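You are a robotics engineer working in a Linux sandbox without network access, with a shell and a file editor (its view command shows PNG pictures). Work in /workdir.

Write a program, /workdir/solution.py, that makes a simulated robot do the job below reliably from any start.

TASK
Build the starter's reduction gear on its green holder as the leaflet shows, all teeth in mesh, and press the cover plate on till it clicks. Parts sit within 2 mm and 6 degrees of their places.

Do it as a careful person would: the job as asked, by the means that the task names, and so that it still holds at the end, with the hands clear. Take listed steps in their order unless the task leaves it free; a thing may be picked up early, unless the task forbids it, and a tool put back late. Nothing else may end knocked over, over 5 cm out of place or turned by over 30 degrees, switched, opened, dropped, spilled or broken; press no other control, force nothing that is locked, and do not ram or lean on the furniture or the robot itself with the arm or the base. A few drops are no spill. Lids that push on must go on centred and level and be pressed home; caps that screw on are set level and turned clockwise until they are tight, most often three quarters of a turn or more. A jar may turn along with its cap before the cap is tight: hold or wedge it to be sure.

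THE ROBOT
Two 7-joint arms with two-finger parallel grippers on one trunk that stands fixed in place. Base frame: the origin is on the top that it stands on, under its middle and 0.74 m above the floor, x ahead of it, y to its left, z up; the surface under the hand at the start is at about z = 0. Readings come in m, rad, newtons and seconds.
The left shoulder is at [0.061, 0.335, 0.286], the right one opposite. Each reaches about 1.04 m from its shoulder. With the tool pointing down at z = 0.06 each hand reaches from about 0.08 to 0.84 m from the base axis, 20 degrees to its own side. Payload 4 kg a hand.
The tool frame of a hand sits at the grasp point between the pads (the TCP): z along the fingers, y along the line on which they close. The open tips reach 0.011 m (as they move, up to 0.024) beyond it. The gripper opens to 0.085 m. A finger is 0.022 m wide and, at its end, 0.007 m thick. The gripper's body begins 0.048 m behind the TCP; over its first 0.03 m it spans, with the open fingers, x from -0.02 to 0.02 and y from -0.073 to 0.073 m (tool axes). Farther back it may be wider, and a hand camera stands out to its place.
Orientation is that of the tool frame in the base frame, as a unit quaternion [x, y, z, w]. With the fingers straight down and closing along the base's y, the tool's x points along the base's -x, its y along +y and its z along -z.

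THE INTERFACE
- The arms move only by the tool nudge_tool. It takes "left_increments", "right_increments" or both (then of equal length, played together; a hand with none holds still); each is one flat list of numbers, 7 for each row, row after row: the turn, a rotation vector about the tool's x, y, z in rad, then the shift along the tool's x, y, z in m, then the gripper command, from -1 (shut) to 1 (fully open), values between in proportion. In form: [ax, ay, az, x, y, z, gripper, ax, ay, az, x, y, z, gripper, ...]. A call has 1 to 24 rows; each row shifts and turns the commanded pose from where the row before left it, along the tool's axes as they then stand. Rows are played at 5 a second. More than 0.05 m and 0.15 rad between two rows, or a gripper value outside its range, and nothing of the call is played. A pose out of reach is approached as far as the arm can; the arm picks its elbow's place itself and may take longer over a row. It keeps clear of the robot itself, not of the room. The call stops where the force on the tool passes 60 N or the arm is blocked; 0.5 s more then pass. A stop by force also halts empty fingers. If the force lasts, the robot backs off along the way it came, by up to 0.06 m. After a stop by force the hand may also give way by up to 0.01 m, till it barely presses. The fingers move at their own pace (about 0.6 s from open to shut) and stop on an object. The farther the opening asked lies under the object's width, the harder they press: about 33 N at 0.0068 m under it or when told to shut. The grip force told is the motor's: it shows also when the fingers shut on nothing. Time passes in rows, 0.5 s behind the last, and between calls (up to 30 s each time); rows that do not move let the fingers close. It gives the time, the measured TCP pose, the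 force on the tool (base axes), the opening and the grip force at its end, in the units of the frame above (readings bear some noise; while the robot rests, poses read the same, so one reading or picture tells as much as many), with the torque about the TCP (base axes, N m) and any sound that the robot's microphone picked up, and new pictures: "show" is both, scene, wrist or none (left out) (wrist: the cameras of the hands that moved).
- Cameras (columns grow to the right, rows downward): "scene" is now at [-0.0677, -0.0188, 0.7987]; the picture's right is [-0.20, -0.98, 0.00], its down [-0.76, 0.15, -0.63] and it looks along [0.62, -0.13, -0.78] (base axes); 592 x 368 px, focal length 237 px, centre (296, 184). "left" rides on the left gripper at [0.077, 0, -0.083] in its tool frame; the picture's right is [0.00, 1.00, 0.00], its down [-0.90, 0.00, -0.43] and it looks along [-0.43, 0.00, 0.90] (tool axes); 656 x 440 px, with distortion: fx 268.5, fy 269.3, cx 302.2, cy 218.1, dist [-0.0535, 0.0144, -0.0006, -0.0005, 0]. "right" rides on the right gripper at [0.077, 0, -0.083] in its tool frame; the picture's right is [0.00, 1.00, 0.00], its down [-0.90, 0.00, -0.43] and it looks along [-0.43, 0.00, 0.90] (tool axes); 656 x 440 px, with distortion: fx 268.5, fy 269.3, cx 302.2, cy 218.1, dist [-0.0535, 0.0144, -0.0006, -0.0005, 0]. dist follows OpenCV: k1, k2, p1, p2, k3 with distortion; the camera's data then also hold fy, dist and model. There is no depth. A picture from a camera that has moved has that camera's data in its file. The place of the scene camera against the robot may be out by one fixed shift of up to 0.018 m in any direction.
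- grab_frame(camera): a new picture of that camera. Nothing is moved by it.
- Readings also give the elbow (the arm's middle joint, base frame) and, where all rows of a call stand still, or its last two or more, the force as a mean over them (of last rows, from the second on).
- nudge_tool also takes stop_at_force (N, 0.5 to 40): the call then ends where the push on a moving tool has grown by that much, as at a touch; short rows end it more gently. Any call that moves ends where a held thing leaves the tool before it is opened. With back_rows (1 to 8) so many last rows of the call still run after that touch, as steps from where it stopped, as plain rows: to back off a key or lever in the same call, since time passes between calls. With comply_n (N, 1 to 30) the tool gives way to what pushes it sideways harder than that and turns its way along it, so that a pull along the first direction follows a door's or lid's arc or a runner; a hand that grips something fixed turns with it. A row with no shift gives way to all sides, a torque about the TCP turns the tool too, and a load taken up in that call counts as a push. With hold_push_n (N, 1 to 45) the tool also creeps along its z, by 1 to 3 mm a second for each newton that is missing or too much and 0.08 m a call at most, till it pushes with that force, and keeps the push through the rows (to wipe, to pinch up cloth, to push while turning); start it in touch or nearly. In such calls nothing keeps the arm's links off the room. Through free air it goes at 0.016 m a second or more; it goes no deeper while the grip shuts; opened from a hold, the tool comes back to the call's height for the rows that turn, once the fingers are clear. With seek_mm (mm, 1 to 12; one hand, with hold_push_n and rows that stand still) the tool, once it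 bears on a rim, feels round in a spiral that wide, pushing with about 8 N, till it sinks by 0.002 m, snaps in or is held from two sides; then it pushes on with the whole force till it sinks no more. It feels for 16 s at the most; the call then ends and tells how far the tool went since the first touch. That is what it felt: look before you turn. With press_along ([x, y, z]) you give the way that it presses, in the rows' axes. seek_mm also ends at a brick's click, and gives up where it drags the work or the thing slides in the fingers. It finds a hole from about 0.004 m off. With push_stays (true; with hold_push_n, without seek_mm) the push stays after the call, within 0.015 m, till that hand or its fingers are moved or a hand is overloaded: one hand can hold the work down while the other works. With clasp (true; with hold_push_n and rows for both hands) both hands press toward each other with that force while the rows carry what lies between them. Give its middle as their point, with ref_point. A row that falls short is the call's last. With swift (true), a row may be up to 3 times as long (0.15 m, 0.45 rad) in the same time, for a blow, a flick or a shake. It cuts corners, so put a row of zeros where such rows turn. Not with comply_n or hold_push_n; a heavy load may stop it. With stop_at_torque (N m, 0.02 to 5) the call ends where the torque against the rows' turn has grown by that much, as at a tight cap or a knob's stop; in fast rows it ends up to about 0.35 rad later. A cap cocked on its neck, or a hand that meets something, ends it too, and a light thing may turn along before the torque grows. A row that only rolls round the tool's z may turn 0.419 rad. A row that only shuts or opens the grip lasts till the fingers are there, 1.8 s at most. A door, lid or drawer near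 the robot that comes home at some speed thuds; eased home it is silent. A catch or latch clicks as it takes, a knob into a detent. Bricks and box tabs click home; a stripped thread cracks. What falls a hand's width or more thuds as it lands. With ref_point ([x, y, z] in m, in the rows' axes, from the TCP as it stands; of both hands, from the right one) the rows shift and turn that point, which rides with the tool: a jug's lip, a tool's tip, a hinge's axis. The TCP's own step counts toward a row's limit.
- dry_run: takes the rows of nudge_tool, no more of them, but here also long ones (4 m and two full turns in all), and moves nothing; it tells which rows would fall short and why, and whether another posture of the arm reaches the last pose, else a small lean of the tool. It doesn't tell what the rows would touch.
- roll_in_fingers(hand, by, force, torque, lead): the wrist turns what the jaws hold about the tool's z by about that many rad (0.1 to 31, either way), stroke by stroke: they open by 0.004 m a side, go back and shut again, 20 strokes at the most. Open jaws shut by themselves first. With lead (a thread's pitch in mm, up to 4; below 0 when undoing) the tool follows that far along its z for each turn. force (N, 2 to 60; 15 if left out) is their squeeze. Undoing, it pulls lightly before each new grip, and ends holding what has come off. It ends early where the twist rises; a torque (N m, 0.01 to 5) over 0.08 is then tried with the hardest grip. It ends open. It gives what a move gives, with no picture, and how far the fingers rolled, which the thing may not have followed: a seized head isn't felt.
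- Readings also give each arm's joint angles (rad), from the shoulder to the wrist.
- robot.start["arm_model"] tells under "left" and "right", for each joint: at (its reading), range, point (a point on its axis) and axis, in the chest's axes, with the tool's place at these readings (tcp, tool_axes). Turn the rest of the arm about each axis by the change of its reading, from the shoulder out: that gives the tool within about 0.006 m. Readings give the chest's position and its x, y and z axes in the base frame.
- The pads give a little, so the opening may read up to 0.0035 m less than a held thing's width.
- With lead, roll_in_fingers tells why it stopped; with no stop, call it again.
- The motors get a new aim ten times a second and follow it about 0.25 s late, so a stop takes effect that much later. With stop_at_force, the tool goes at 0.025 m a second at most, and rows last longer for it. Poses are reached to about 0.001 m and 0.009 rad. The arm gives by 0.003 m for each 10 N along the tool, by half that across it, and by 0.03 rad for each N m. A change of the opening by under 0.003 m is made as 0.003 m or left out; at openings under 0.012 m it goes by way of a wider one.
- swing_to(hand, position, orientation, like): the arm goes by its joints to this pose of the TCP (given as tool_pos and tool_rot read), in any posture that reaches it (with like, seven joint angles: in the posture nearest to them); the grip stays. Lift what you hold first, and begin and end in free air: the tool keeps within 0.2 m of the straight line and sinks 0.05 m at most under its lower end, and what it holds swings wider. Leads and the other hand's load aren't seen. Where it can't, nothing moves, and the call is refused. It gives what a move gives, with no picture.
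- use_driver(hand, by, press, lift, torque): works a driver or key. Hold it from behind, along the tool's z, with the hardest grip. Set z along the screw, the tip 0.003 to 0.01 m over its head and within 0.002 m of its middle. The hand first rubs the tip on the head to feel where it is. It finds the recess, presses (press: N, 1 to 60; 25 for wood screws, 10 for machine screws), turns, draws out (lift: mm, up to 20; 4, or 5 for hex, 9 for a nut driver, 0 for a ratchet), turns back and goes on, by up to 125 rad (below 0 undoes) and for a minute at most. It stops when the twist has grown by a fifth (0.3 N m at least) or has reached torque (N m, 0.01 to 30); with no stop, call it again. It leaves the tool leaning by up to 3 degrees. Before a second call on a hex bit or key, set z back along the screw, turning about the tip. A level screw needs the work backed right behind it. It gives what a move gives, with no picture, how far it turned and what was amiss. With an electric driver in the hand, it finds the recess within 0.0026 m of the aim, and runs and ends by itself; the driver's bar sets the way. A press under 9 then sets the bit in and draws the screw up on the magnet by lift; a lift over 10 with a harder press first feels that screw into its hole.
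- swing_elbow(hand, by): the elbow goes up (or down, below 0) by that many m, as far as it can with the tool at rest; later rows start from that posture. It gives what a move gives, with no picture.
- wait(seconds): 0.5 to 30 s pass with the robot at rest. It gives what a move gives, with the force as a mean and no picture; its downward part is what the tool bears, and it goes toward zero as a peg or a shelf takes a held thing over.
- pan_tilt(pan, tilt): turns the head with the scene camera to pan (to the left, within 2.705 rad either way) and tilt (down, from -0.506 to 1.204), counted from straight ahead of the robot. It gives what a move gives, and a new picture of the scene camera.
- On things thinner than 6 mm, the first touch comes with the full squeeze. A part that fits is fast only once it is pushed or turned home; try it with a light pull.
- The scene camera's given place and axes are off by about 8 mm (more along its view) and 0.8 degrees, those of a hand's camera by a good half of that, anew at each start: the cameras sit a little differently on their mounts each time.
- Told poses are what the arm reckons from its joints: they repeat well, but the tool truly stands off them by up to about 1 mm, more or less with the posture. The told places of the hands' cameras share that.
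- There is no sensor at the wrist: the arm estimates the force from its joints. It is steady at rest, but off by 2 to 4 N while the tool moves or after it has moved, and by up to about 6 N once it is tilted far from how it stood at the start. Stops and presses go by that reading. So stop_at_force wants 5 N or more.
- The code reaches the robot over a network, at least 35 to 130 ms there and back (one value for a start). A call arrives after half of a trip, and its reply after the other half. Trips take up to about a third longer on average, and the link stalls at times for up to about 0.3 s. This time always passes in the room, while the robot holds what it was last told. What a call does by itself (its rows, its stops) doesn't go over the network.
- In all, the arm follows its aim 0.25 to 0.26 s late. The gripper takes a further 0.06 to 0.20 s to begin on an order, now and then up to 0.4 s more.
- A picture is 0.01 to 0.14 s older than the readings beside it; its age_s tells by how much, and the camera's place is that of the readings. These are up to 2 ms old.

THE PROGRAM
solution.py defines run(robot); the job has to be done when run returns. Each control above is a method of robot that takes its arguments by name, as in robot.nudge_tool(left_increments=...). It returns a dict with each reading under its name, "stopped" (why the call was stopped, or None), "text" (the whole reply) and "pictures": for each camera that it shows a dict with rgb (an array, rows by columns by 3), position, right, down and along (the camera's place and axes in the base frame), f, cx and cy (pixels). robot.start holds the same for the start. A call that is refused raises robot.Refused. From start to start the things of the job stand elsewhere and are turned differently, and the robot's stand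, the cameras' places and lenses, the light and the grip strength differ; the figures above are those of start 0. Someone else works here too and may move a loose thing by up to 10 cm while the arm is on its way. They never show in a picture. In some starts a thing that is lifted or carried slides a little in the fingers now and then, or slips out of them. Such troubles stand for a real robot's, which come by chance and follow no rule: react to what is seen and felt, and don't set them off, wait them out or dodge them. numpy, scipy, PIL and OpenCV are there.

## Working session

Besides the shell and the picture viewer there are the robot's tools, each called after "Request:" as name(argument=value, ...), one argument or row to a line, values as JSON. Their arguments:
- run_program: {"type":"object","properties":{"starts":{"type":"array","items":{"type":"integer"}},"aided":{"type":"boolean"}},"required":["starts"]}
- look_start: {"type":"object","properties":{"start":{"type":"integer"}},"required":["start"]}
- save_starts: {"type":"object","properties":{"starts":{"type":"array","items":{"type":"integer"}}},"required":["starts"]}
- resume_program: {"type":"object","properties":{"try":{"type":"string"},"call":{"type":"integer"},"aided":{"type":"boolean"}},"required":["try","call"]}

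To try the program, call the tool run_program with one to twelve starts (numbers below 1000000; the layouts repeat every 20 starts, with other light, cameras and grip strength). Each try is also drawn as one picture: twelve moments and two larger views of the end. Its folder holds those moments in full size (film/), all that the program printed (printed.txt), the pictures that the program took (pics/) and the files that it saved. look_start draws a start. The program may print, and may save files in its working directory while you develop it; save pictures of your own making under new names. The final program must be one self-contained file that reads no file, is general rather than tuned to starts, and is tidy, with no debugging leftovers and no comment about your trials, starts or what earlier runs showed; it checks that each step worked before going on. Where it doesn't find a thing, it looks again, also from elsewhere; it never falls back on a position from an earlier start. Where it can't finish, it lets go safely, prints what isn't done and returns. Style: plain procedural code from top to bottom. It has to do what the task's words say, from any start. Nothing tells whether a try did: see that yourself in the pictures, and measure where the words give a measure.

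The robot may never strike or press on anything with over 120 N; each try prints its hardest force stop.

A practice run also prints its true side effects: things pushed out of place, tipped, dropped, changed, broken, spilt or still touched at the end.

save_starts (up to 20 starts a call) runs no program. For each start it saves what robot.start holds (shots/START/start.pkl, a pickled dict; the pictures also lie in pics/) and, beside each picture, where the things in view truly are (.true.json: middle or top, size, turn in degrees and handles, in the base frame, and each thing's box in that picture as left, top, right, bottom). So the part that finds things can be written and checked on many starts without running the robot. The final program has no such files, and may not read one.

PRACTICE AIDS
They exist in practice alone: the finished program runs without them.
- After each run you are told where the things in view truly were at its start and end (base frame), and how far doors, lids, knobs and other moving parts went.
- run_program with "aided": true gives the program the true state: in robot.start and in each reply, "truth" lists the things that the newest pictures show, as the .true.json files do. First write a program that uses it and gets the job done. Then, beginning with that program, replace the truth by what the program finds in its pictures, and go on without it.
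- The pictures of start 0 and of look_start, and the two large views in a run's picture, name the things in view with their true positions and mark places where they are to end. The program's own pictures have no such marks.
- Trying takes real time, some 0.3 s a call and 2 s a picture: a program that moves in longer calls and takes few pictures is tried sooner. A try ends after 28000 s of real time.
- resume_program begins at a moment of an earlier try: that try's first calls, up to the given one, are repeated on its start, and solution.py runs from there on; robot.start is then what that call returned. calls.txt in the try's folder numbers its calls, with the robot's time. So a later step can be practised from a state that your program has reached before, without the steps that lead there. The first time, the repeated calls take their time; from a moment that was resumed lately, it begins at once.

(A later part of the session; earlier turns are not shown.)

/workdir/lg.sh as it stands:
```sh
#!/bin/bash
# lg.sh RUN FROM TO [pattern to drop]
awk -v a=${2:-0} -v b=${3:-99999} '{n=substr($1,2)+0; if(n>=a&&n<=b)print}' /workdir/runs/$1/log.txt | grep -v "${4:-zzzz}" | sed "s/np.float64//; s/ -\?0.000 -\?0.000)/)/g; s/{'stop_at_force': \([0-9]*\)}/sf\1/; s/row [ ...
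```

```bash
cd /workdir && W=200 ./lg.sh 041_start58 440 492 "DRY\|covers"; ls runs/041_start58 | head -30
```

```text
[446] ABOUT (435.4 148.8 135.6 | 2.786) ring(479,284)0.83  suspects 
[447] choose ring (left, (479.1 284.1 24.4 | 4.374), 0, 70.3, 82.3, deep 5.5)
[450] revisit ring (479.1 284.1 -0.4 | 0.185) -> (ring, (480.2 286.2 -0.1 | 0.185), (0.87))
[451] choose ring (left, (480.2 286.2 24.7 | 4.374), 0, 70.3, 82.3, deep 5.5)
[454] play move l (480.1 286.2 43.8 | 4.376 -0.000 -0.003) e (-0.1 -0.0 -0.4 | 0.002 -0.000 -0.003) F [2.3, -1.1, -1.7] w 82.4 sf12  
[454] refine 1 (0.5 0.7 -0.7 | -0.011) 0.7
[454] refine 2 (0.2 0.2 -1.2 | 0.003) 0.64
[455] play move l (479.9 286.2 23.5 | 4.376 -0.000 -0.003) e (-0.5 -0.3 0.0 | -0.001 -0.000 -0.003) F [1.7, -2.1, -1.0] w 82.4 sf9  
[458] grasp True w 70.5 (-0.5 0.0 -25.0 | 2.094 0.001 -0.001)
[462] play move l (294.6 72.7 108.5 | 2.360 0.003 -0.003) e (0.3 -0.2 -0.1 | 0.003 0.002 -0.003) F [0.5, -1.1, -1.6] w 70.5 sf6  
[462] insert True (0.3 -0.2 6.2 | 0.003 0.002 -0.003)
[466] play move l (294.5 72.9 122.4 | 2.351 -0.003 0.003) e (-0.1 0.4 -0.4 | -0.005 -0.003 0.003) F [1.6, 1.0, 1.0] w 58.3 sf8  
[467] play move l (295.2 72.3 113.0 | 2.360 -0.001 0.003) e (0.6 -0.2 6.2 | 0.004 -0.001 0.003) F [0.7, -0.9, -0.3] w 58.9 sf7  TOUCH
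[468] play bear_down l (295.5 72.2 113.4 | 2.362 0.004 0.000) e (0.3 -0.1 0.4 | 0.002 0.006 -0.002) F [1.2, 1.9, 15.1] w 56.3 {hold_push_n: 15}  
[470] play move l (294.9 72.4 128.9 | 2.360) e (-0.6 0.2 -6.1 | -0.002 -0.004 -0.000) F [2.4, -0.9, -1.7] w 58.3 {}  the held thing left the tool; the commanded pose is now the  
[470] press False                                
[478] gear [-0.08 -0.   -0.   -0.  ] pin 0.272
[478] LOCATE ring 0.42 [294.2   71.62  83.9 ] tilt 6 TRUE [([0.3, 0.074, 0.087], 180)]
[478] choose ring-askew None
[481] play move l (282.0 35.1 158.4 | 1.224 -0.302 0.004) e (-0.1 -0.2 -0.0 | -0.002 -0.002 0.004) F [0.7, -1.6, -1.0] w 0.0 sf12  
[482] play move l (286.3 47.1 124.4 | 1.224 -0.304 0.003) e (0.2 0.7 0.2 | -0.002 -0.004 0.003) F [2.9, 0.0, 0.2] w 0.0 sf9  
[483] play move l (286.2 46.4 119.6 | 1.224 -0.304 0.003) e (0.1 -0.0 1.4 | -0.002 -0.004 0.003) F [1.2, -2.1, 1.9] w 0.0 sf6  
[484] play bear_down l (286.2 46.4 119.4 | 1.224 -0.301 0.002) e (-0.4 -0.8 -0.2 | 0.000 0.003 -0.001) F [0.7, -2.3, 6.9] w 0.0 {hold_push_n: 7, stop_at_force: 14}  
[485] play move l (282.2 36.1 154.9 | 1.224 -0.301 0.002) e (0.0 0.8 -2.7 | 0.000) F [2.4, 0.2, -1.9] w 0.0 {}  
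[488] COAXED
calls.txt
film
film.png
joints.txt
log.txt
pics
printed.txt
solution.py
state0047.pkl
state0123.pkl
state0157.pkl
state0194.pkl
state0227.pkl
state0334.pkl
state0362.pkl
state0419.pkl
state0446.pkl
state0573.pkl
state0616.pkl
state0675.pkl
state0714.pkl
views.pkl
```

```bash
cd /workdir && W=220 ./lg.sh 041_start52 465 560 "DRY\|covers\|play"; ls runs/041_start52 | head -5
```

```text
[465] press True                       
[467] gear [ 0.13  0.07 -0.    0.  ] pin -0.755
[467] seen bush 1.00
[467] BUILT bush True real 1286
[474] choose bush (left, (376.9 -45.7 30.8 | 2.443), 0, 11.0, 23.0, deep 4.8)
[476] revisit bush (376.9 -45.7 -0.9 | 0.000) -> None
[481] ABOUT (376.9 -45.7 -0.9 | 0.000) bush(292,-341)0.96  suspects (352,192)0.68 (352,207)0.63 (367,199)0.60
[482] choose bush (left, (291.7 -341.5 31.1 | 3.491), 0, 11.0, 23.0, deep 4.8)
[484] revisit bush (291.7 -341.5 -0.6 | 0.000) -> (bush, (291.3 -341.0 -1.0 | 0.000), (0.97))
[485] choose bush (left, (291.3 -341.0 30.7 | 2.793), 0, 11.0, 23.0, deep 4.8)
[488] refine 1 (0.3 -0.3 -0.0 | 0.000) 0.88
[488] refine 2 (0.0 -0.1 -0.5 | 0.000) 0.91
[492] grasp True w 10.8 (0.8 0.0 -31.4 | -2.793 0.004 0.001)
[497] insert True (0.3 0.1 8.8 | -0.001 -0.000 -0.001)
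[504] press True                       
[506] gear [0.04 0.03 0.   0.  ] pin -0.755
[506] seen bush 1.00
[506] BUILT bush True real 1351
[556] STOCK False {left: array([256.52, -39.87,  -0.96,   0.  ]), right: array([257.02, -40.08,  -0.63,   0.  ])} [383.02 231.86   0.     1.56] [ 347.02 -104.92    0.      0.08]
[556] sun(383,193)0.71 cover(308,-187)0.86 planet(161,-213)0.97 planet(329,70)0.88 planet(171,-347)0.90  suspects (405,145)0.92 (372,230)0.83 (375,230)0.83
calls.txt
film
film.png
joints.txt
log.txt
```

```bash
cd /workdir && cat src/70_seat.py src/90_run.py
```

```text
# ---------------------------------------------------------------- putting a part into the gear

def gear_place(hand):
    """The gear's axis on the table and the direction of its ear, as this hand reckons them."""
    return holder_for(hand) + state['play']


def homes(hand, kind, number=None):
    """The places, all alike, in which the part of this kind and number, or else the next one, is at home."""
    *axis, floor, ear = gear_place(hand)
    number = built(kind) if number is None else number
    pocket, pin = (first + number * TURN / 3 for first in (ear + TURN / 2, state['pin']))
    meshed = pin - (48 * (pin - ear - TURN / 2) - TURN / 2) / 18
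    out, yaw, count = {'case': ((0, 0), ear, 1), 'damper': (polar(42.95, pocket), pocket, 2),
                       'ring': ((0, 0), pocket, 3), 'bush': (polar(18.75, pin), 0, 18),
                       'planet': (polar(18.75, pin), meshed, 18)}.get(kind, ((0, 0), pin, 18))
    return [pose(*np.add(axis, out), floor + PARTS[kind]['seat'], yaw + k * TURN / count) for k in range(count)]


def entries(hand, kind, relation):
    """The poses in which the hand would hold the part at home, given the place of its own axes in the hand's."""
    return [wound(hand, place_of(frame(home) @ np.linalg.inv(relation))) for home in homes(hand, kind)]


def built_things():
    return [{'form': STANDING[kind], 'place': homes(state['at work'], kind, number)[0], 'sure': 1.0}
            for kind in PARTS for number in range(built(kind))]


def note_gear(view):
    """Notes how the case and the carrier's pins stand in a picture from above."""
    hand = view['camera']
    rim = placed(CASE_RIM, [0, 0, PARTS['case']['seat']])
    axis, sure = fit(lambda place: [(view, placed(rim, place))], holder_for(hand), [2, 2, 0.2, 0.03])
    if sure > 0.5:
        state['play'] = (axis - holder_for(hand)) * [0.5, 0.5, 0, 1]
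    if built('carrier') and not built('sun'):
        bushes = [turned(placed(BUSH, [18.75, 0, 66]), yaw) for yaw in THIRDS[:built('bush')]]
        top = placed(np.vstack([threefold(PIN), *bushes]), [0, 0, PARTS['carrier']['seat']])
        yaws = state['pin'] + np.arange(-TURN / 6, TURN / 6, 0.02)
        outlines = [flattened(placed(top, [0, 0, axis[2], yaw]), view, axis, 90) for yaw in yaws]
        _, best, _ = match([view], outlines, axis, 30, 0.3)
        guess = [*axis[:3], yaws[best[len(best) // 2, len(best) // 2]]]
        state['pin'] = fit(lambda place: [(view, placed(top, place))], guess, [0.3, 0.3, 0.1, 0.05])[0][3]


def seen_home(hand, kind):
    """How distinctly, from 0 to 1, a picture shows the next part of this kind in its place."""
    state['width'][hand] = OPEN
    view = look_down(hand, state['holder'], state['aim'][hand][3], back=28)
    if view is None:
        return 0.0
    note_gear(view)
    _, _, distinct, seen = find_edges(view, placed(MARKS[kind], homes(hand, kind)[0]), 2)
    return np.median(distinct[seen]) if seen.any() else 0.0


def insert(hand, kind, q):
    """Lowers the held part, feeling for its hole if need be, as far as the fingers can go with it."""
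    part, width = PARTS[kind], state['held']['width']
    clear = 0 if kind == 'case' else floor_of(hand) + RIM + 1 - hand_points(q, width)[:, 2].min()
    drop = max(part['drop'], clear)
    lead = load_points()[np.argmin(moved(load_points(), frame(q))[:, 2])]
    for seek, twist in ((3, 0), (4, 0.12), (5, -0.12)):
        q = q + pose(0, 0, 0, twist * (kind in ('planet', 'sun')))
        hover = raised(q, part['entry'] + 4)
        move(hand, [hover], step=20)
        trim(hand, hover, 0.45, lead)
        for _ in range(2):
            if not holds(hand):
                return False
            if move(hand, [raised(q, drop)], step=2, stop_at_force=6):
                return True
        bear_down(hand, 8, seek_mm=seek)
        miss = measured(hand) - q
        if miss[2] < drop + 2 and np.hypot(*miss[:2]) < seek + 2:
            return move(hand, [at_height(state['aim'][hand], q[2] + drop)], step=10)
        move(hand, [raised(state['aim'][hand], 20)], step=20)
    return False


def seat(hand, kind):
    """Carries the held part to the gear and lets it go once it has entered its place. Tells whether it did."""
    poses = entries(hand, kind, frame(state['held']['place']) @ frame(state['held']['form']['origin']))
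    for q in sorted(poses, key=lambda q: strain(hand, q) + 0.2 * abs(q[3] - state['aim'][hand][3])):
        if holds(hand) and go(hand, aloft(q), then=[raised(q, PARTS[kind]['drop'])]):
            if not insert(hand, kind, q):
                return False
            withdraw(hand, state['held']['width'] + 7, state['aim'][hand][2] + 25)
            return True
    return False


def press_home(hand, kind):
    """Presses the part down with the finger tips, and tells whether they then rest where its top should be."""
    part = PARTS[kind]
    q = pose(*homes(hand, kind)[0][:2], floor_of(hand) + part['top'] + tip_reach(part['tips']), state['aim'][hand][3])
    state['width'][hand] = part['tips']
    move(hand, [at_height(q, max(state['aim'][hand][2], q[2] + 20))])
    move(hand, [raised(q, 12)], step=8, stop_at_force=8)
    move(hand, [raised(q, -4)], step=2, stop_at_force=7)
    for force in part['press']:
        if measured(hand)[2] > q[2] + 1.5 or kind == 'cover' and 'snap' not in state['heard']:
            bear_down(hand, force)
    down = abs(measured(hand)[2] - q[2]) < 1.5
    withdraw(hand, part['tips'])
    return down


def clear_gear(kind, before, pressed):
    """Gets a part that has gone astray out of the gear, going by what has changed since the pictures before.

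    Tells whether the part has fallen into its place instead, and is home.
    """
    hand = before[0]['camera']
    for _ in range(6):
        state['width'][hand] = OPEN
        views = [look(hand, old['tool']) for old in before] if take_turn(hand) else []
        views = [marked(view, kind, old) for view, old in zip(views, before) if view]
        if len(views) < 2:
            return False
        note_gear(views[0])
        stray = locate(kind, views, state['holder'], 48, (min(70, PARTS[kind]['seat'] + BODY[kind][:, 2].min()), 93))
        if stray['sure'] < 0.3:
            return False
        own = frame(stray['place']) @ frame(stray['form']['origin'])
        if not pressed and lean_of(own) < 0.3 and distance(stray['place'], homes(hand, kind)[0]) < 3:
            pressed = True
            if press_home(hand, kind) and seen_home(hand, kind) > 0.5:
                return True
        elif not set_right(stray):
            coax(stray, gear_place(hand))
    return False


def build_in(kind):
    """Gets the next part of this kind into the gear, trying anew where that fails. Tells whether it is home."""
    before, surveys = look_round(state['at work'], state['holder'], SKY + extent(kind)), 0
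    state['heard'] = ''
    for _ in range(24):
        if listed_as(kind):
            plan = fetch(listed_as(kind)[0])
        elif state['suspects']:
            plan = investigate(kind, state['suspects'].pop(0)['place'])
        elif surveys < 3:
            state['may lie'].add(kind)
            plan, surveys = take_stock(wide=surveys > 0), surveys + 1
        else:
            return False
        if plan is None:
            continue
        hand = plan['hand']
        seated = not plan['detour'] and seat(hand, kind)
        if seated and press_home(hand, kind) and seen_home(hand, kind) > 0.5:
            return True
        last_seen = put_down(hand) if holds(hand) else state['aim'][hand]
        if last_seen is None:
            continue
        withdraw(hand, plan['open'])
        if before and distance(last_seen, state['holder']) < 140 and clear_gear(kind, before, seated):
            return True
        look_about(kind, last_seen)
    return False




# ---------------------------------------------------------------- the job

def begin(robot):
    state.clear()
    state.update({
        'robot': robot,
        'reply': robot.start,
        'heard': '',
        'at work': None,  # the hand that may move over the table; the other one is parked
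        'mount': {},
        'holder seen by': {},
        'play': np.zeros(4),  # how the case sits off the holder's axes
        'pin': 0.0,  # the direction of the carrier's first pin
        'loose': [],
        'suspects': [],
        'misses': [],
        'clutter': np.zeros((0, 2)),
        'may lie': {'carrier'},
        'held': None,
        'built': []})
    state['aim'] = {hand: measured(hand) for hand in HANDS}
    state['trail'] = {hand: [] for hand in HANDS}
    state['width'] = {hand: OPEN for hand in HANDS}


def look_over():
    if find_holder() and any(take_turn(hand) for hand in HANDS):
        take_stock()


def build():
    """Builds the parts in, in the order of the leaflet, as far as that goes."""
    while state['at work'] and missing() and build_in(missing()[0]):
        state['built'].append(missing()[0])
        state['suspects'] = []


def leave_off():
    """Sets down what is still held, and takes the hand away from the gear."""
    hand = state['at work']
    if hand and holds(hand):
        put_down(hand)
    if hand:
        park(hand)


def report():
    if 'holder' not in state:
        print('Not done: the green holder is nowhere to be seen, so no part is built in.')
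    elif missing():
        print('Not done. Still to be built in: ' + ', '.join(missing()) + '.')
    elif 'snap' not in state['heard']:
        print('The gear is built and its cover is pressed down, but it was not heard to click.')
    else:
        print('The gear is built and its cover has clicked on.')


def run(robot):
    begin(robot)
    for step in (look_over, build, leave_off):
        try:
            step()
        except robot.Refused as refusal:
            print('The robot refused a step:', refusal)
    report()
```

```bash
cd /workdir && cat src/10_head.py src/15_shapes.py src/17_parts.py src/20_motion.py
```

```text
"""Builds the starter's reduction gear on its green holder and presses the cover plate on.

Lengths are in mm and angles in rad. A hand's pose is (x, y, z, yaw, pitch, roll); at zero
angles the fingers point down and close along y, and the camera rides on the -x side.
"""
import functools
import itertools
import math

import cv2
import numpy as np
from scipy.optimize import least_squares
from scipy.spatial.transform import Rotation

TURN = 2 * math.pi
HANDS = ('left', 'right')
SIDE = {'left': 1, 'right': -1}
OTHER = {'left': 'right', 'right': 'left'}
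SHOULDER = {'left': np.array([61.0, 335.0]), 'right': np.array([61.0, -335.0])}
FINGERS_DOWN = np.diag([-1.0, 1.0, -1.0])
OPEN = 85.0
SKY = 135.0  # everything on the table but the leaflet is lower than this

state = {}


# ---------------------------------------------------------------- shapes
# An outline is a list of points on visible edges, each with the edge's direction.

def polar(radius, angle):
    return radius * np.array([math.cos(angle), math.sin(angle)])


def nearest(angle, to, period=TURN):
    return angle + period * round((to - angle) / period)


def distance(points, spot):
    """How far the nearest of the points is from the spot, as seen from above."""
    return np.linalg.norm(np.atleast_2d(points)[:, :2] - spot[:2], axis=1).min(initial=np.inf)


def arc(radius, z, count, centre=(0, 0), start=0.0, end=TURN):
    a = start + (np.arange(count) + 0.5) / count * (end - start)
    return np.c_[centre[0] + radius * np.cos(a), centre[1] + radius * np.sin(a), np.full(count, z),
                 -np.sin(a), np.cos(a), np.zeros(count)]


def spokes(radius, z, count):
    return arc(radius, z, count)[:, [0, 1, 2, 4, 3, 5]] * [1, 1, 1, 1, -1, 1]


def edge(a, b, count):
    a, b = np.array(a, float), np.array(b, float)
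    share = (np.arange(count)[:, None] + 0.5) / count
    return np.c_[a + share * (b - a), np.tile((b - a) / np.linalg.norm(b - a), (count, 1))]


def oblong(x0, x1, half, z, count, corner):
    return np.vstack([edge((x, corner - half, z), (x, half - corner, z), count) for x in (x0, x1)]
                     + [edge((x0 + corner, y, z), (x1 - corner, y, z), count) for y in (-half, half)])


def frame(place):
    """The matrix of a shift by (x, y, z) and a turn by (yaw, pitch, roll); left out angles are zero."""
    matrix = np.eye(4)
    matrix[:3, :3] = Rotation.from_euler('ZYX', np.r_[place[3:], 0, 0, 0][:3]).as_matrix()
    matrix[:3, 3] = place[:3]
    return matrix


def place_of(matrix):
    return np.r_[matrix[:3, 3], Rotation.from_matrix(matrix[:3, :3]).as_euler('ZYX')]


def moved(points, matrix):
    return points @ matrix[:3, :3].T + matrix[:3, 3]


def placed(outline, place):
    matrix = frame(place)
    return np.c_[moved(outline[:, :3], matrix), outline[:, 3:] @ matrix[:3, :3].T]


def turned(outline, yaw):
    return placed(outline, [0, 0, 0, yaw])


def walls(outline, bottom=0, step=6):
    """Points on the upright faces that go down from the outline."""
    return np.array([(x, y, z) for x, y, top in outline[:, :3]
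                     for z in np.linspace(bottom, top, math.ceil((top - bottom) / step) + 1)])


def mirrored(*pieces):
    outline = np.vstack(pieces)
    return np.vstack([outline, outline * [1, -1, 1, 1, -1, 1]])


def threefold(*pieces):
    return np.vstack([turned(np.vstack(pieces), k * TURN / 3) for k in range(3)])


# A solid is a list of tubes and boxes. A tube's corners are in (radius, nothing, height).

def tube(inner, outer, low, high, centre=(0, 0), teeth=None):
    corners = np.array([[inner, -1, low], [outer, 1, high]])
    return {'round': True, 'corners': corners, 'place': (*centre, 0), 'teeth': teeth}


def box(low, high, yaw=0.0):
    return {'round': False, 'corners': np.array([low, high]), 'place': (0, 0, 0, yaw)}


def inside(solid, points):
    within = False
    for piece in solid:
        own = moved(points, np.linalg.inv(frame(piece['place'])))
        if piece['round']:
            own[..., 0], own[..., 1] = np.hypot(own[..., 0], own[..., 1]), 0
        within = within | ((own >= piece['corners'][0]) & (own <= piece['corners'][1])).all(axis=-1)
    return within


def filled(solid, step=7):
    """Points all through the solid."""
    points = []
    for piece in solid:
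        xs, ys, zs = (np.linspace(a, b, math.ceil((b - a) / step) + 1) for a, b in piece['corners'].T)
        if piece['round']:
            own = np.vstack([arc(radius, z, math.ceil(TURN * radius / (2.2 if z == zs[-1] else step)))[:, :3]
                             for radius in xs for z in zs])
        else:
            own = np.array([(x, y, z) for x in xs for y in ys for z in zs])
        points.append(moved(own, frame(piece['place'])))
    return np.vstack(points)


def sharp_edges(solid, step):
    """The outline of all the solid's edges, without the seams between its pieces, and of its teeth."""
    lines, teeth = [], []
    for piece in solid:
        (x0, y0, z0), (x1, y1, z1) = piece['corners']
        if piece['round']:
            own = [arc(radius, z, math.ceil(TURN * radius / step))
                   for radius in {x0, x1} - {piece['teeth']} for z in (z0, z1)]
            for radius in {x0, x1} & {piece['teeth']}:
                count, out = math.ceil(2.5 * radius / step), 1 if radius == x1 else -1
                teeth += [spokes(radius - 1.3 * out, z, count) for z in (z0, z1)]
                teeth += [edge((x, y, z0), (x, y, z1), 2) for x, y in arc(radius, 0, count)[:, :2]]
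        else:
            corners = [np.array([x, y, z]) for x in (x0, x1) for y in (y0, y1) for z in (z0, z1)]
            own = [edge(a, b, math.ceil(max(b - a) / step)) for a, b in itertools.combinations(corners, 2)
                   if np.count_nonzero(b - a) == 1]
        lines.append(placed(np.vstack(own), piece['place']))
    lines = np.vstack(lines)
    u = np.cross(lines[:, 3:], [0.3, 0.5, 0.8])
    v = np.cross(lines[:, 3:], u)
    buried = sum(inside(solid, lines[:, :3] + x * u + y * v) for x, y in arc(0.3, 0, 8)[:, :2])
    return np.vstack([lines[buried % 4 > 0], *teeth])


def gripper_boxes(width):
    """Boxes (low corner, high corner) round the fingers, their links, the camera and the wrist, in tool axes."""
    tip, half = tip_reach(width), width / 2
    return np.array([[[-11.5, half, tip - 38], [11.5, half + 8, tip]],
                     [[-11.5, -half - 8, tip - 38], [11.5, -half, tip]],
                     [[-20, -half - 32, tip - 60], [20, half + 32, tip - 38]],
                     [[-20, -73, -100], [20, 73, tip - 60]],
                     [[-57, -45, -175], [100, 45, -82]],
                     [[-60, -60, -330], [60, 60, -175]]])


HOLDER = np.vstack([oblong(-50, 75, 60, 6, 16, 4), arc(30, 62, 48), arc(16.25, 60.3, 32)])
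FINGERS = mirrored(edge((-11, 42.8, -21), (-11, 42.8, 7), 10), edge((-8, 42.8, 12.1), (8, 42.8, 12.1), 8),
                   edge((11, 44.25, -24), (11, 44.25, 8), 10), edge((11, 49.44, -24), (11, 49.44, 8), 10),
                   edge((11, 45.2, -25.5), (11, 48.4, -25.5), 5), edge((11, 45.2, 8.5), (11, 48.4, 8.5), 5))


# ---------------------------------------------------------------- the parts
# A tint is a range of (warmth, greenness, lightness), each counted from that of the table.

ANY = (-99.0, -99.0, -99.0), (99.0, 99.0, 99.0)
GREY = (-0.8, -0.1, -0.25), (-0.17, 0.08, 2.0)
DARK = (-0.8, -0.1, -3.0), (-0.08, 0.08, -0.2)
METAL = DARK[0], GREY[1]
BROWN = (0.08, -0.02, -0.6), (0.9, 0.14, 1.0)
WOOD = (-0.14, -0.06, -1.2), (0.4, 0.09, 0.7)
PLAIN = (-0.12, -0.04, -0.5), (0.17, 0.04, 0.5)
GREEN = (-1.6, 0.15, -2.5), (-0.1, 1.2, 0.8)
YELLOW = (-0.35, 0.07, -0.2), (0.9, 0.35, 2.0)

POCKET = mirrored(edge((47.3, 0, 44), (47.3, 6.6, 44), 3), edge((51.05, 0, 44), (51.05, 9, 44), 4),
                  edge((39.6, 8.3, 44), (46.3, 8.3, 44), 3), edge((42, 12.14, 44), (49, 12.14, 44), 4),
                  arc(42.05, 44, 12, start=0.33, end=TURN / 6), arc(35.4, 44, 12, start=0.16, end=TURN / 6))
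CASE_RIM = turned(threefold(POCKET), TURN / 2)
EAR = np.vstack([arc(3.8, 22, 14, (56, 0)), arc(9, 22, 16, (56, 0), -1.3, 1.3),
                 mirrored(edge((49, 10.8, 22), (58, 8.8, 22), 6))])
RING = threefold(mirrored(arc(35, 14, 14, start=0.14, end=TURN / 6), edge((36, 3, 14), (45, 3, 14), 7),
                          edge((46, 0, 14), (46, 2, 14), 2)))
BUSH = np.vstack([arc(5.5, 11.5, 28), arc(3.2, 12, 16)])
BLOCK = np.vstack([oblong(-64.5, 64.5, 29.5, 63, 50, 3), arc(7, 63, 25, (40, 0)), arc(7, 63, 25, (-40, 0))])
PIN = arc(2.4, 80, 12, (18.75, 0))
THIRDS = np.arange(3) * TURN / 3

# The parts, in the axes in which they stand at the start.
SOLID = {'case': [tube(35.4, 42, 16, 44), tube(7, 42, 16, 22), tube(11, 16, 0, 17), box((40, -9.5, 16), (64, 9.5, 22)),
                  *(box((40, -12, 16), (51, 12, 44), yaw + TURN / 2) for yaw in THIRDS)],
         'carrier': [tube(0, 6, 0, 61), tube(0, 26, 60, 66),
                     *(tube(0, 3, 65, 80, polar(18.75, yaw)) for yaw in THIRDS)],
         'damper': [box((-4, -8, 0), (4, 8, 4)), box((-4, 3, 0), (4, 8, 14)), box((-4, -8, 0), (4, -3, 14))],
         'ring': [tube(28.9, 35, 0, 14, teeth=28.9), *(box((34, -3, 4), (46, 3, 14), yaw) for yaw in THIRDS)],
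         'bush': [tube(3, 5.4, 0, 12)],
         'planet': [tube(5.4, 12.3, 0, 12, teeth=12.3)],
         'sun': [tube(0, 3, 59, 64), tube(0, 8.8, 63, 76, teeth=8.8), tube(0, 6, 75, 101)],
         'cover': [tube(8, 42, 0, 3), tube(8, 16, 0, 13)]}

# Points on and in each thing.
BODY = {**{kind: filled(solid) for kind, solid in SOLID.items()},
        'block': walls(BLOCK[::2]),
        'holder': walls(np.vstack([oblong(-50, 75, 60, 8, 18, 0), arc(30, 62, 30), arc(6, 80, 6, (56, 0))])),
        'leaflet': np.array([(0.7 * z, y, z) for y in range(-220, 221, 11) for z in range(0, 271, 9)]),
        'wall': np.array([(400, y, z) for y in range(-900, 901, 36) for z in range(0, 750, 36)])}

# Points on the robot's foot, trunk, front plate and shoulders.
ROBOT = [walls(arc(56, 30, 36, (-8, 0))), walls(arc(40, 700, 20, (-20, 0)), step=15),
         walls(oblong(0, 74, 26, 98, 8, 0), 70),
         *(walls(arc(46, 330, 24, SHOULDER[hand]), step=15) for hand in HANDS)]

# Edges that a picture of the gear shows only when the part is at home.
MARKS = {'case': CASE_RIM, 'carrier': arc(25.6, 66, 60), 'damper': mirrored(edge((-2.5, 3.6, 13), (2.5, 3.6, 13), 8)),
         'ring': spokes(30, 13.5, 100), 'bush': arc(5.5, 11.5, 28), 'planet': spokes(11, 11.5, 50),
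         'sun': arc(5.5, 101, 36), 'cover': arc(16, 13, 40)}

# In the order of the leaflet. count: how many there are; seat: the height of the part's axes when it is home;
# entry: how far above that it first meets the others; drop: how far above it is let go, at the least;
# lean: how far the hand may lean to put it in; top, tips, press: where, how far open and with which forces
# the fingers press it home.
PARTS = {kind: dict(zip(('count', 'seat', 'entry', 'drop', 'lean', 'top', 'tips', 'press'), row)) for kind, *row in (
    ('case', 1, 48, 18, 1.5, 0.05, 92, 70, (12, 25)),
    ('carrier', 1, 11, 60, 20, 0.95, 77, 0, (15,)),
    ('damper', 3, 78, 14, 4, 0.05, 92, 0, (15,)),
    ('ring', 1, 78, 14, 4, 0.05, 92, 58, (15,)),
    ('bush', 3, 77, 14, 4, 0.05, 91.5, 0, (15,)),
    ('planet', 3, 77, 15, 4, 0.05, 91.5, 0, (15,)),
    ('sun', 1, 14, 13, 5.5, 0.95, 115, 0, (15,)),
    ('cover', 1, 92, 24, 5, 0.05, 105, 18, (15, 25, 35, 45)))}
RIM = 92.0  # the height of the case's rim on the holder


def form(kind, outline, period, tint, level, face, around, grips, origin=(0, 0, 0), tilt=0.0):
    """One way in which a thing rests, in axes that stand level on the table.

    period: the turn after which it looks the same; level, face, around: the height and the radii at which its tint
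    is, and is not, to be seen; grips: (x, y, z, yaw, width, bite, roll), where and how wide the fingers take it and how
    far their tips reach beyond; origin: the place of the axes in which it stands; tilt: how far it may lean.
    """
    return {'kind': kind, 'outline': np.vstack(outline), 'period': period, 'tint': tint, 'level': level, 'face': face,
            'around': around, 'grips': grips, 'origin': origin, 'tilt': tilt}


def all_round(z, width, bite, count=18):
    return [(0, 0, z, k * TURN / count, width, bite, 0) for k in range(count)]


def sides(x, z, width, bite):
    return [(x, 0, z, yaw, width, bite, 0) for yaw in (0, TURN / 2)]


def ends(x, z, width, bite):
    return [(x, 0, z, yaw, width, bite, 0) for yaw in (TURN / 4, -TURN / 4)]


WALL_GRIPS = [(*polar(37.8, k * TURN / 3 + by), 44, k * TURN / 3 + by + side * TURN / 4, 8.0, 11, 0)
              for k in range(3) for by in (-0.3, 0, 0.3) for side in (-1, 1)]
CARRIER_LIES = (-49, 0, 5.7, 0, 1.25)
# A damper with its slot out of sight rests on its head or on an end. A quarter turn lays either of them flat.
BLANK_DAMPER = form('damper', [oblong(-4, 4, 7.5, 15, 8, 0.8)], TURN / 2, DARK, 13, (1, 3), 15,
                    sides(0, 14, 15.2, 6.5) + ends(0, 14, 8.2, 6.5), (0, 0, 14.5, 0, 0, TURN / 2))
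FORMS = [
    form('case', [CASE_RIM, EAR, arc(14, 22, 30)], TURN, GREY, 44, (24, 38.5), 70, WALL_GRIPS),
    form('carrier', [arc(25.6, 66, 70), arc(3.3, 66, 12), threefold(PIN)], TURN / 3, GREY, 66, (10, 22), 36,
         all_round(63, 51.6, 4.5), tilt=0.1),
    form('carrier', [mirrored(edge((-47, 6, 6.3), (2, 6, 22.5), 14)), edge((-49.5, -4, 11), (-49.5, 4, 11), 6),
                     placed(np.vstack([arc(25.7, 60, 24, start=1.4, end=4.9), arc(25.7, 66, 44),
                                       mirrored(edge((0, 26, 60.5), (0, 26, 65.5), 9))]), CARRIER_LIES)],
         TURN, GREY, 22, (1, 4), 62, sides(10.8, 25.6, 51.6, 8), CARRIER_LIES),
    form('damper', [oblong(-4, 4, 8, 14, 8, 0.8)], TURN / 2, DARK, 12, (1, 3), 15,
         ends(0, 14, 8.2, 5.5) + sides(0, 14, 16.2, 5.5)),
    form('damper', [mirrored(edge((-6.7, 0, 7.5), (-6.7, 7, 7.5), 5), edge((-6, 8, 8), (6, 8, 8), 8),
                             edge((-3, 3, 8), (5, 3, 8), 6), edge((7, 4.5, 8), (7, 7.5, 8), 3),
                             edge((-3.8, 0, 8), (-3.8, 2, 8), 2))],
         TURN, DARK, 7, (5.5,), 16, sides(0, 8, 16.2, 5) + ends(0, 8, 14.2, 5), (-7, 0, 4, 0, TURN / 4)),
    BLANK_DAMPER,
    form('ring', [RING], TURN / 3, GREY, 14, (32,), 19, all_round(14, 70.3, 5.5, 6)),
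    form('bush', [arc(5.2, 11.5, 28), arc(2.7, 12, 16)], 0, BROWN, 11, (4.4,), 10, all_round(12, 11.0, 4.8)),
    form('bush', [mirrored(edge((-5, 5.2, 5.5), (5, 5.2, 5.5), 10), edge((-6, 0, 10), (-6, 4, 10), 4),
                           edge((6, 0, 10), (6, 4, 10), 4))],
         TURN / 2, BROWN, 8, (2, 4), 13, sides(1, 8, 11.0, 5) + ends(0, 8, 12.0, 4), (-6, 0, 5.5, 0, TURN / 4)),
    form('planet', [arc(5.25, 12, 36)], 0, GREY, 12, (7.5, 9.5), 18, all_round(12, 24.3, 4.8)),
    form('planet', [mirrored(edge((-4, 12.3, 12.3), (4, 12.3, 12.3), 6), edge((-6, 0, 22), (-6, 10, 19), 9),
                             edge((6, 0, 22), (6, 10, 19), 9))],
         TURN / 2, METAL, 20, (2, 4.5), 19, sides(3, 13, 24.3, 3) + ends(0, 20, 12.0, 5), (-6, 0, 12.3, 0, TURN / 4)),
    form('sun', [arc(4.4, 101, 24), arc(6, 100, 36)], 0, GREY, 101, (2, 4), 15, all_round(101, 11.7, 16)),
    form('sun', [mirrored(edge((-2, 5.4, 8.2), (19, 5.4, 6), 14), edge((-16, 8.3, 9.7), (-5, 8.3, 8.5), 8),
                          edge((-3.2, 0, 16), (-3.2, 6, 14), 4),
                          edge((-16.5, 3.5, 15), (-16.5, 8, 13), 4), edge((21.4, 0, 11), (21.4, 3.5, 10), 4))],
         TURN, METAL, 12, (2, 4), 28, sides(9, 8.5, 11.7, 5) + ends(0.4, 8.5, 42.0, 4), (-79.6, 0, 16.3, 0, 1.675)),
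    form('cover', [arc(42, 3, 80), arc(8, 13, 24)], 0, YELLOW, 4, (22, 36), 50, all_round(13, 32.0, 7.5))]
STANDING = {shape['kind']: shape for shape in reversed(FORMS)}
LYING_CARRIER, LYING_DAMPER = FORMS[2], FORMS[4]


def across(width, low, high, radius=0):
    strip = np.array([(radius, y * min(width / 6, 4), z) for y in (-1, 0, 1) for z in np.linspace(low, high, 9)])
    return [(moved(strip, frame([0, 0, 0, yaw])), (*polar(1, yaw), 0), width)
            for yaw in np.arange(0, TURN if radius else TURN / 2, TURN / 36)]


def flats(width, way, outline):
    return [(outline[:, :3], way, width)]


# Where a part can be taken in any attitude: points half way between the pads, the line of closing, and the width.
PINCHES = {'case': across(32, 0, 12) + across(8, 34, 44, 37.8),
           'carrier': across(11.7, 25, 45) + across(51.6, 60, 66),
           'damper': flats(8.2, (1, 0, 0), placed(oblong(-7, 7, 8, 0, 6, 0), [0, 0, 7, 0, TURN / 4]))
           + flats(16.2, (0, 1, 0), placed(oblong(-4, 4, 7, 0, 6, 0), [0, 0, 7, 0, 0, TURN / 4]))
           + flats(14.2, (0, 0, 1), oblong(-4, 4, 8, 7, 6, 0)),
           'ring': across(70.3, 0, 14) + across(6.3, 0, 14, 32) + flats(14, (0, 0, 1), arc(34, 7, 36)),
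           'bush': across(11, 0, 12) + flats(12, (0, 0, 1), arc(5.5, 6, 24)),
           'planet': across(24.3, 0, 12) + across(7.6, 0, 12, 8.5) + flats(12, (0, 0, 1), arc(12, 6, 24)),
           'sun': across(11.7, 82, 98),
           'cover': across(32, 4, 13) + across(84, 0, 3)}


# ---------------------------------------------------------------- moving the hands

def pose(x, y, z, yaw=0.0, pitch=0.0, roll=0.0):
    return np.array([x, y, z, yaw, pitch, roll], float)


def axes_of(q):
    return Rotation.from_euler('ZYX', q[3:]).as_matrix() @ FINGERS_DOWN


def raised(q, by):
    return q + pose(0, 0, by)


def at_height(q, z):
    return raised(q, z - q[2])


def tip_reach(width):
    """How far the finger tips stand beyond the grasp point at this opening."""
    return math.sqrt(57.5 ** 2 - (37 - (OPEN - width) / 2) ** 2) - 33


def middle_yaw(hand, xy):
    """The yaw at which the wrist is half way through its range."""
    x, y = xy[:2] - SHOULDER[hand]
    return math.atan2(y, x) + SIDE[hand] * math.pi


def measured(hand):
    """The hand's pose as read, its yaw counted on through whole turns of the wrist."""
    reply = state['reply']
    turn = Rotation.from_quat(reply[hand + '_tool_rot']).as_matrix() @ FINGERS_DOWN
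    q = np.r_[np.array(reply[hand + '_tool_pos']) * 1000, Rotation.from_matrix(turn).as_euler('ZYX')]
    q[3] = nearest(q[3], middle_yaw(hand, q) - SIDE[hand] * reply[hand + '_joint angles'][6])
    return q


def opening(hand):
    return state['reply'][hand + '_width'] * 1000


def is_at(hand, q):
    return (np.abs(measured(hand) - q) < pose(2.5, 2.5, 2.5, 0.03, 0.03, 0.03)).all()


def stations(start, poses, step, turn):
    path = [start]
    for goal in poses:
        way = goal - path[-1]
        count = max(1, math.ceil(max(np.linalg.norm(way[:3]) / step, np.abs(way[3:]).sum() / turn)))
        path += list(np.linspace(path[-1], goal, count + 1)[1:])
    return path


def increments(hand, path):
    grip = float(np.clip(2 * state['width'][hand] / OPEN - 1, -1, 1))
    rows = []
    for a, b in zip(path, path[1:]):
        back = axes_of(a).T
        rows += [*Rotation.from_matrix(back @ axes_of(b)).as_rotvec(), *(back @ (b - a)[:3] / 1000), grip]
    return {hand + '_increments': [float(value) for value in rows]}


def play(hand, path, **options):
    state['reply'] = state['robot'].nudge_tool(**increments(hand, path), **options)
    state['heard'] += ' ' + str(state['reply'].get('heard', ''))
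    if not is_at(OTHER[hand], state['aim'][OTHER[hand]]):
        state['aim'][OTHER[hand]] = measured(OTHER[hand])
    return state['reply']['stopped']


def move(hand, poses, step=45.0, show='none', **options):
    """Takes the hand through the poses and tells whether it came to the last of them."""
    ahead = stations(state['aim'][hand], poses, step, 0.14)[1:]
    retries = 2
    while ahead:
        part, ahead = ahead[:23], ahead[23:]
        stopped = play(hand, [state['aim'][hand], *part, part[-1]], show='none' if ahead else show, **options)
        here = measured(hand)
        miss = here - part[-1]
        if not stopped and is_at(hand, part[-1]):
            state['aim'][hand] = part[-1] + (0.3 if np.abs(miss).max() < 1.3 else 1) * miss
            continue
        state['aim'][hand] = here
        if stopped or not retries:
            return False
        retries -= 1
        passed = int(np.argmin([np.linalg.norm((q - here) * pose(1, 1, 1, 300, 300, 300)) for q in part]))
        ahead = stations(here, part[passed:] + ahead, 45.01, 0.1401)[1:]
    return True


def ease_arm(hand):
    """Undoes what the arm's posture does as the hand moves about: the elbow sinks, or the upper arm turns over."""
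    reply, joints = state['reply'], np.array(state['reply'][hand + '_joint angles'])
    unwound = np.r_[joints[:3] * [1, -1, 1] - math.copysign(math.pi, joints[2]) * np.array([1, 0, 1]), joints[3:]]
    if state['aim'][hand][2] < SKY - 10:
        return
    if abs(joints[2]) > 1.7 and abs(joints[1]) < 0.62 and abs(unwound[0]) < 2.6:
        try:
            state['reply'] = state['robot'].swing_to(hand=hand, position=reply[hand + '_tool_pos'],
                                                     orientation=reply[hand + '_tool_rot'], like=unwound.tolist())
            state['aim'][hand] = measured(hand)
        except state['robot'].Refused:
            return
    elif 0.7 < abs(joints[2]) < 1.7 and joints[1] > 0.15:
        state['reply'] = state['robot'].swing_elbow(hand=hand, by=0.2)


def reachable(hand, poses):
    path = stations(state['aim'][hand], poses, 400.0, 1.6)
    try:
        return 'every row is in reach' in state['robot'].dry_run(**increments(hand, path))['text']
    except state['robot'].Refused:
        return False


def route(hand, start, goal, height):
    """Up to the height, across to above the goal and down to it; round the hand's own shoulder, if that is near."""
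    level = np.linspace(at_height(start, max(start[2], height)), at_height(goal, max(goal[2], height)), 7)
    out = level[:, :2] - SHOULDER[hand]
    radius, bearing = np.linalg.norm(out, axis=1), np.arctan2(out[:, 1], out[:, 0])
    if radius.min() > min(280, radius[0], radius[-1]) - 5:
        return [level[0], level[-1], goal]
    bow = np.linspace((radius[0], bearing[0]), (radius[-1], bearing[-1]), 7)
    level[:, :2] = SHOULDER[hand] + [polar(*place) for place in bow]
    return [*level, goal]


def set_fingers(hand, width, show='none'):
    state['width'][hand] = width
    play(hand, [state['aim'][hand]] * 3, show=show)


def trim(hand, goal, tolerance, lead=(0, 0, 0)):
    """Steps the hand about till the point that it leads (in its own axes) reads this close to where it should be."""
    for _ in range(4):
        miss = moved(np.array(lead), frame(goal)) - moved(np.array(lead), frame(measured(hand)))
        if np.hypot(*miss[:2]) < tolerance:
            return
        aim = goal + pose(*(0.3 * miss[:2]), 0)
        move(hand, [raised(aim, 2), aim])


def bear_down(hand, force, slide=0, **options):
    """Pushes straight down with this force, and then slides this far while it pushes."""
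    q = state['aim'][hand]
    down = [float(part) for part in axes_of(q).T @ [0, 0, -1]]
    sliding = stations(q, [q + slide], 1.5, 0.14)[1:] if np.any(slide) else []
    play(hand, [q] * 7 + sliding, hold_push_n=force, press_along=down, **options)
    state['aim'][hand] = measured(hand)
```

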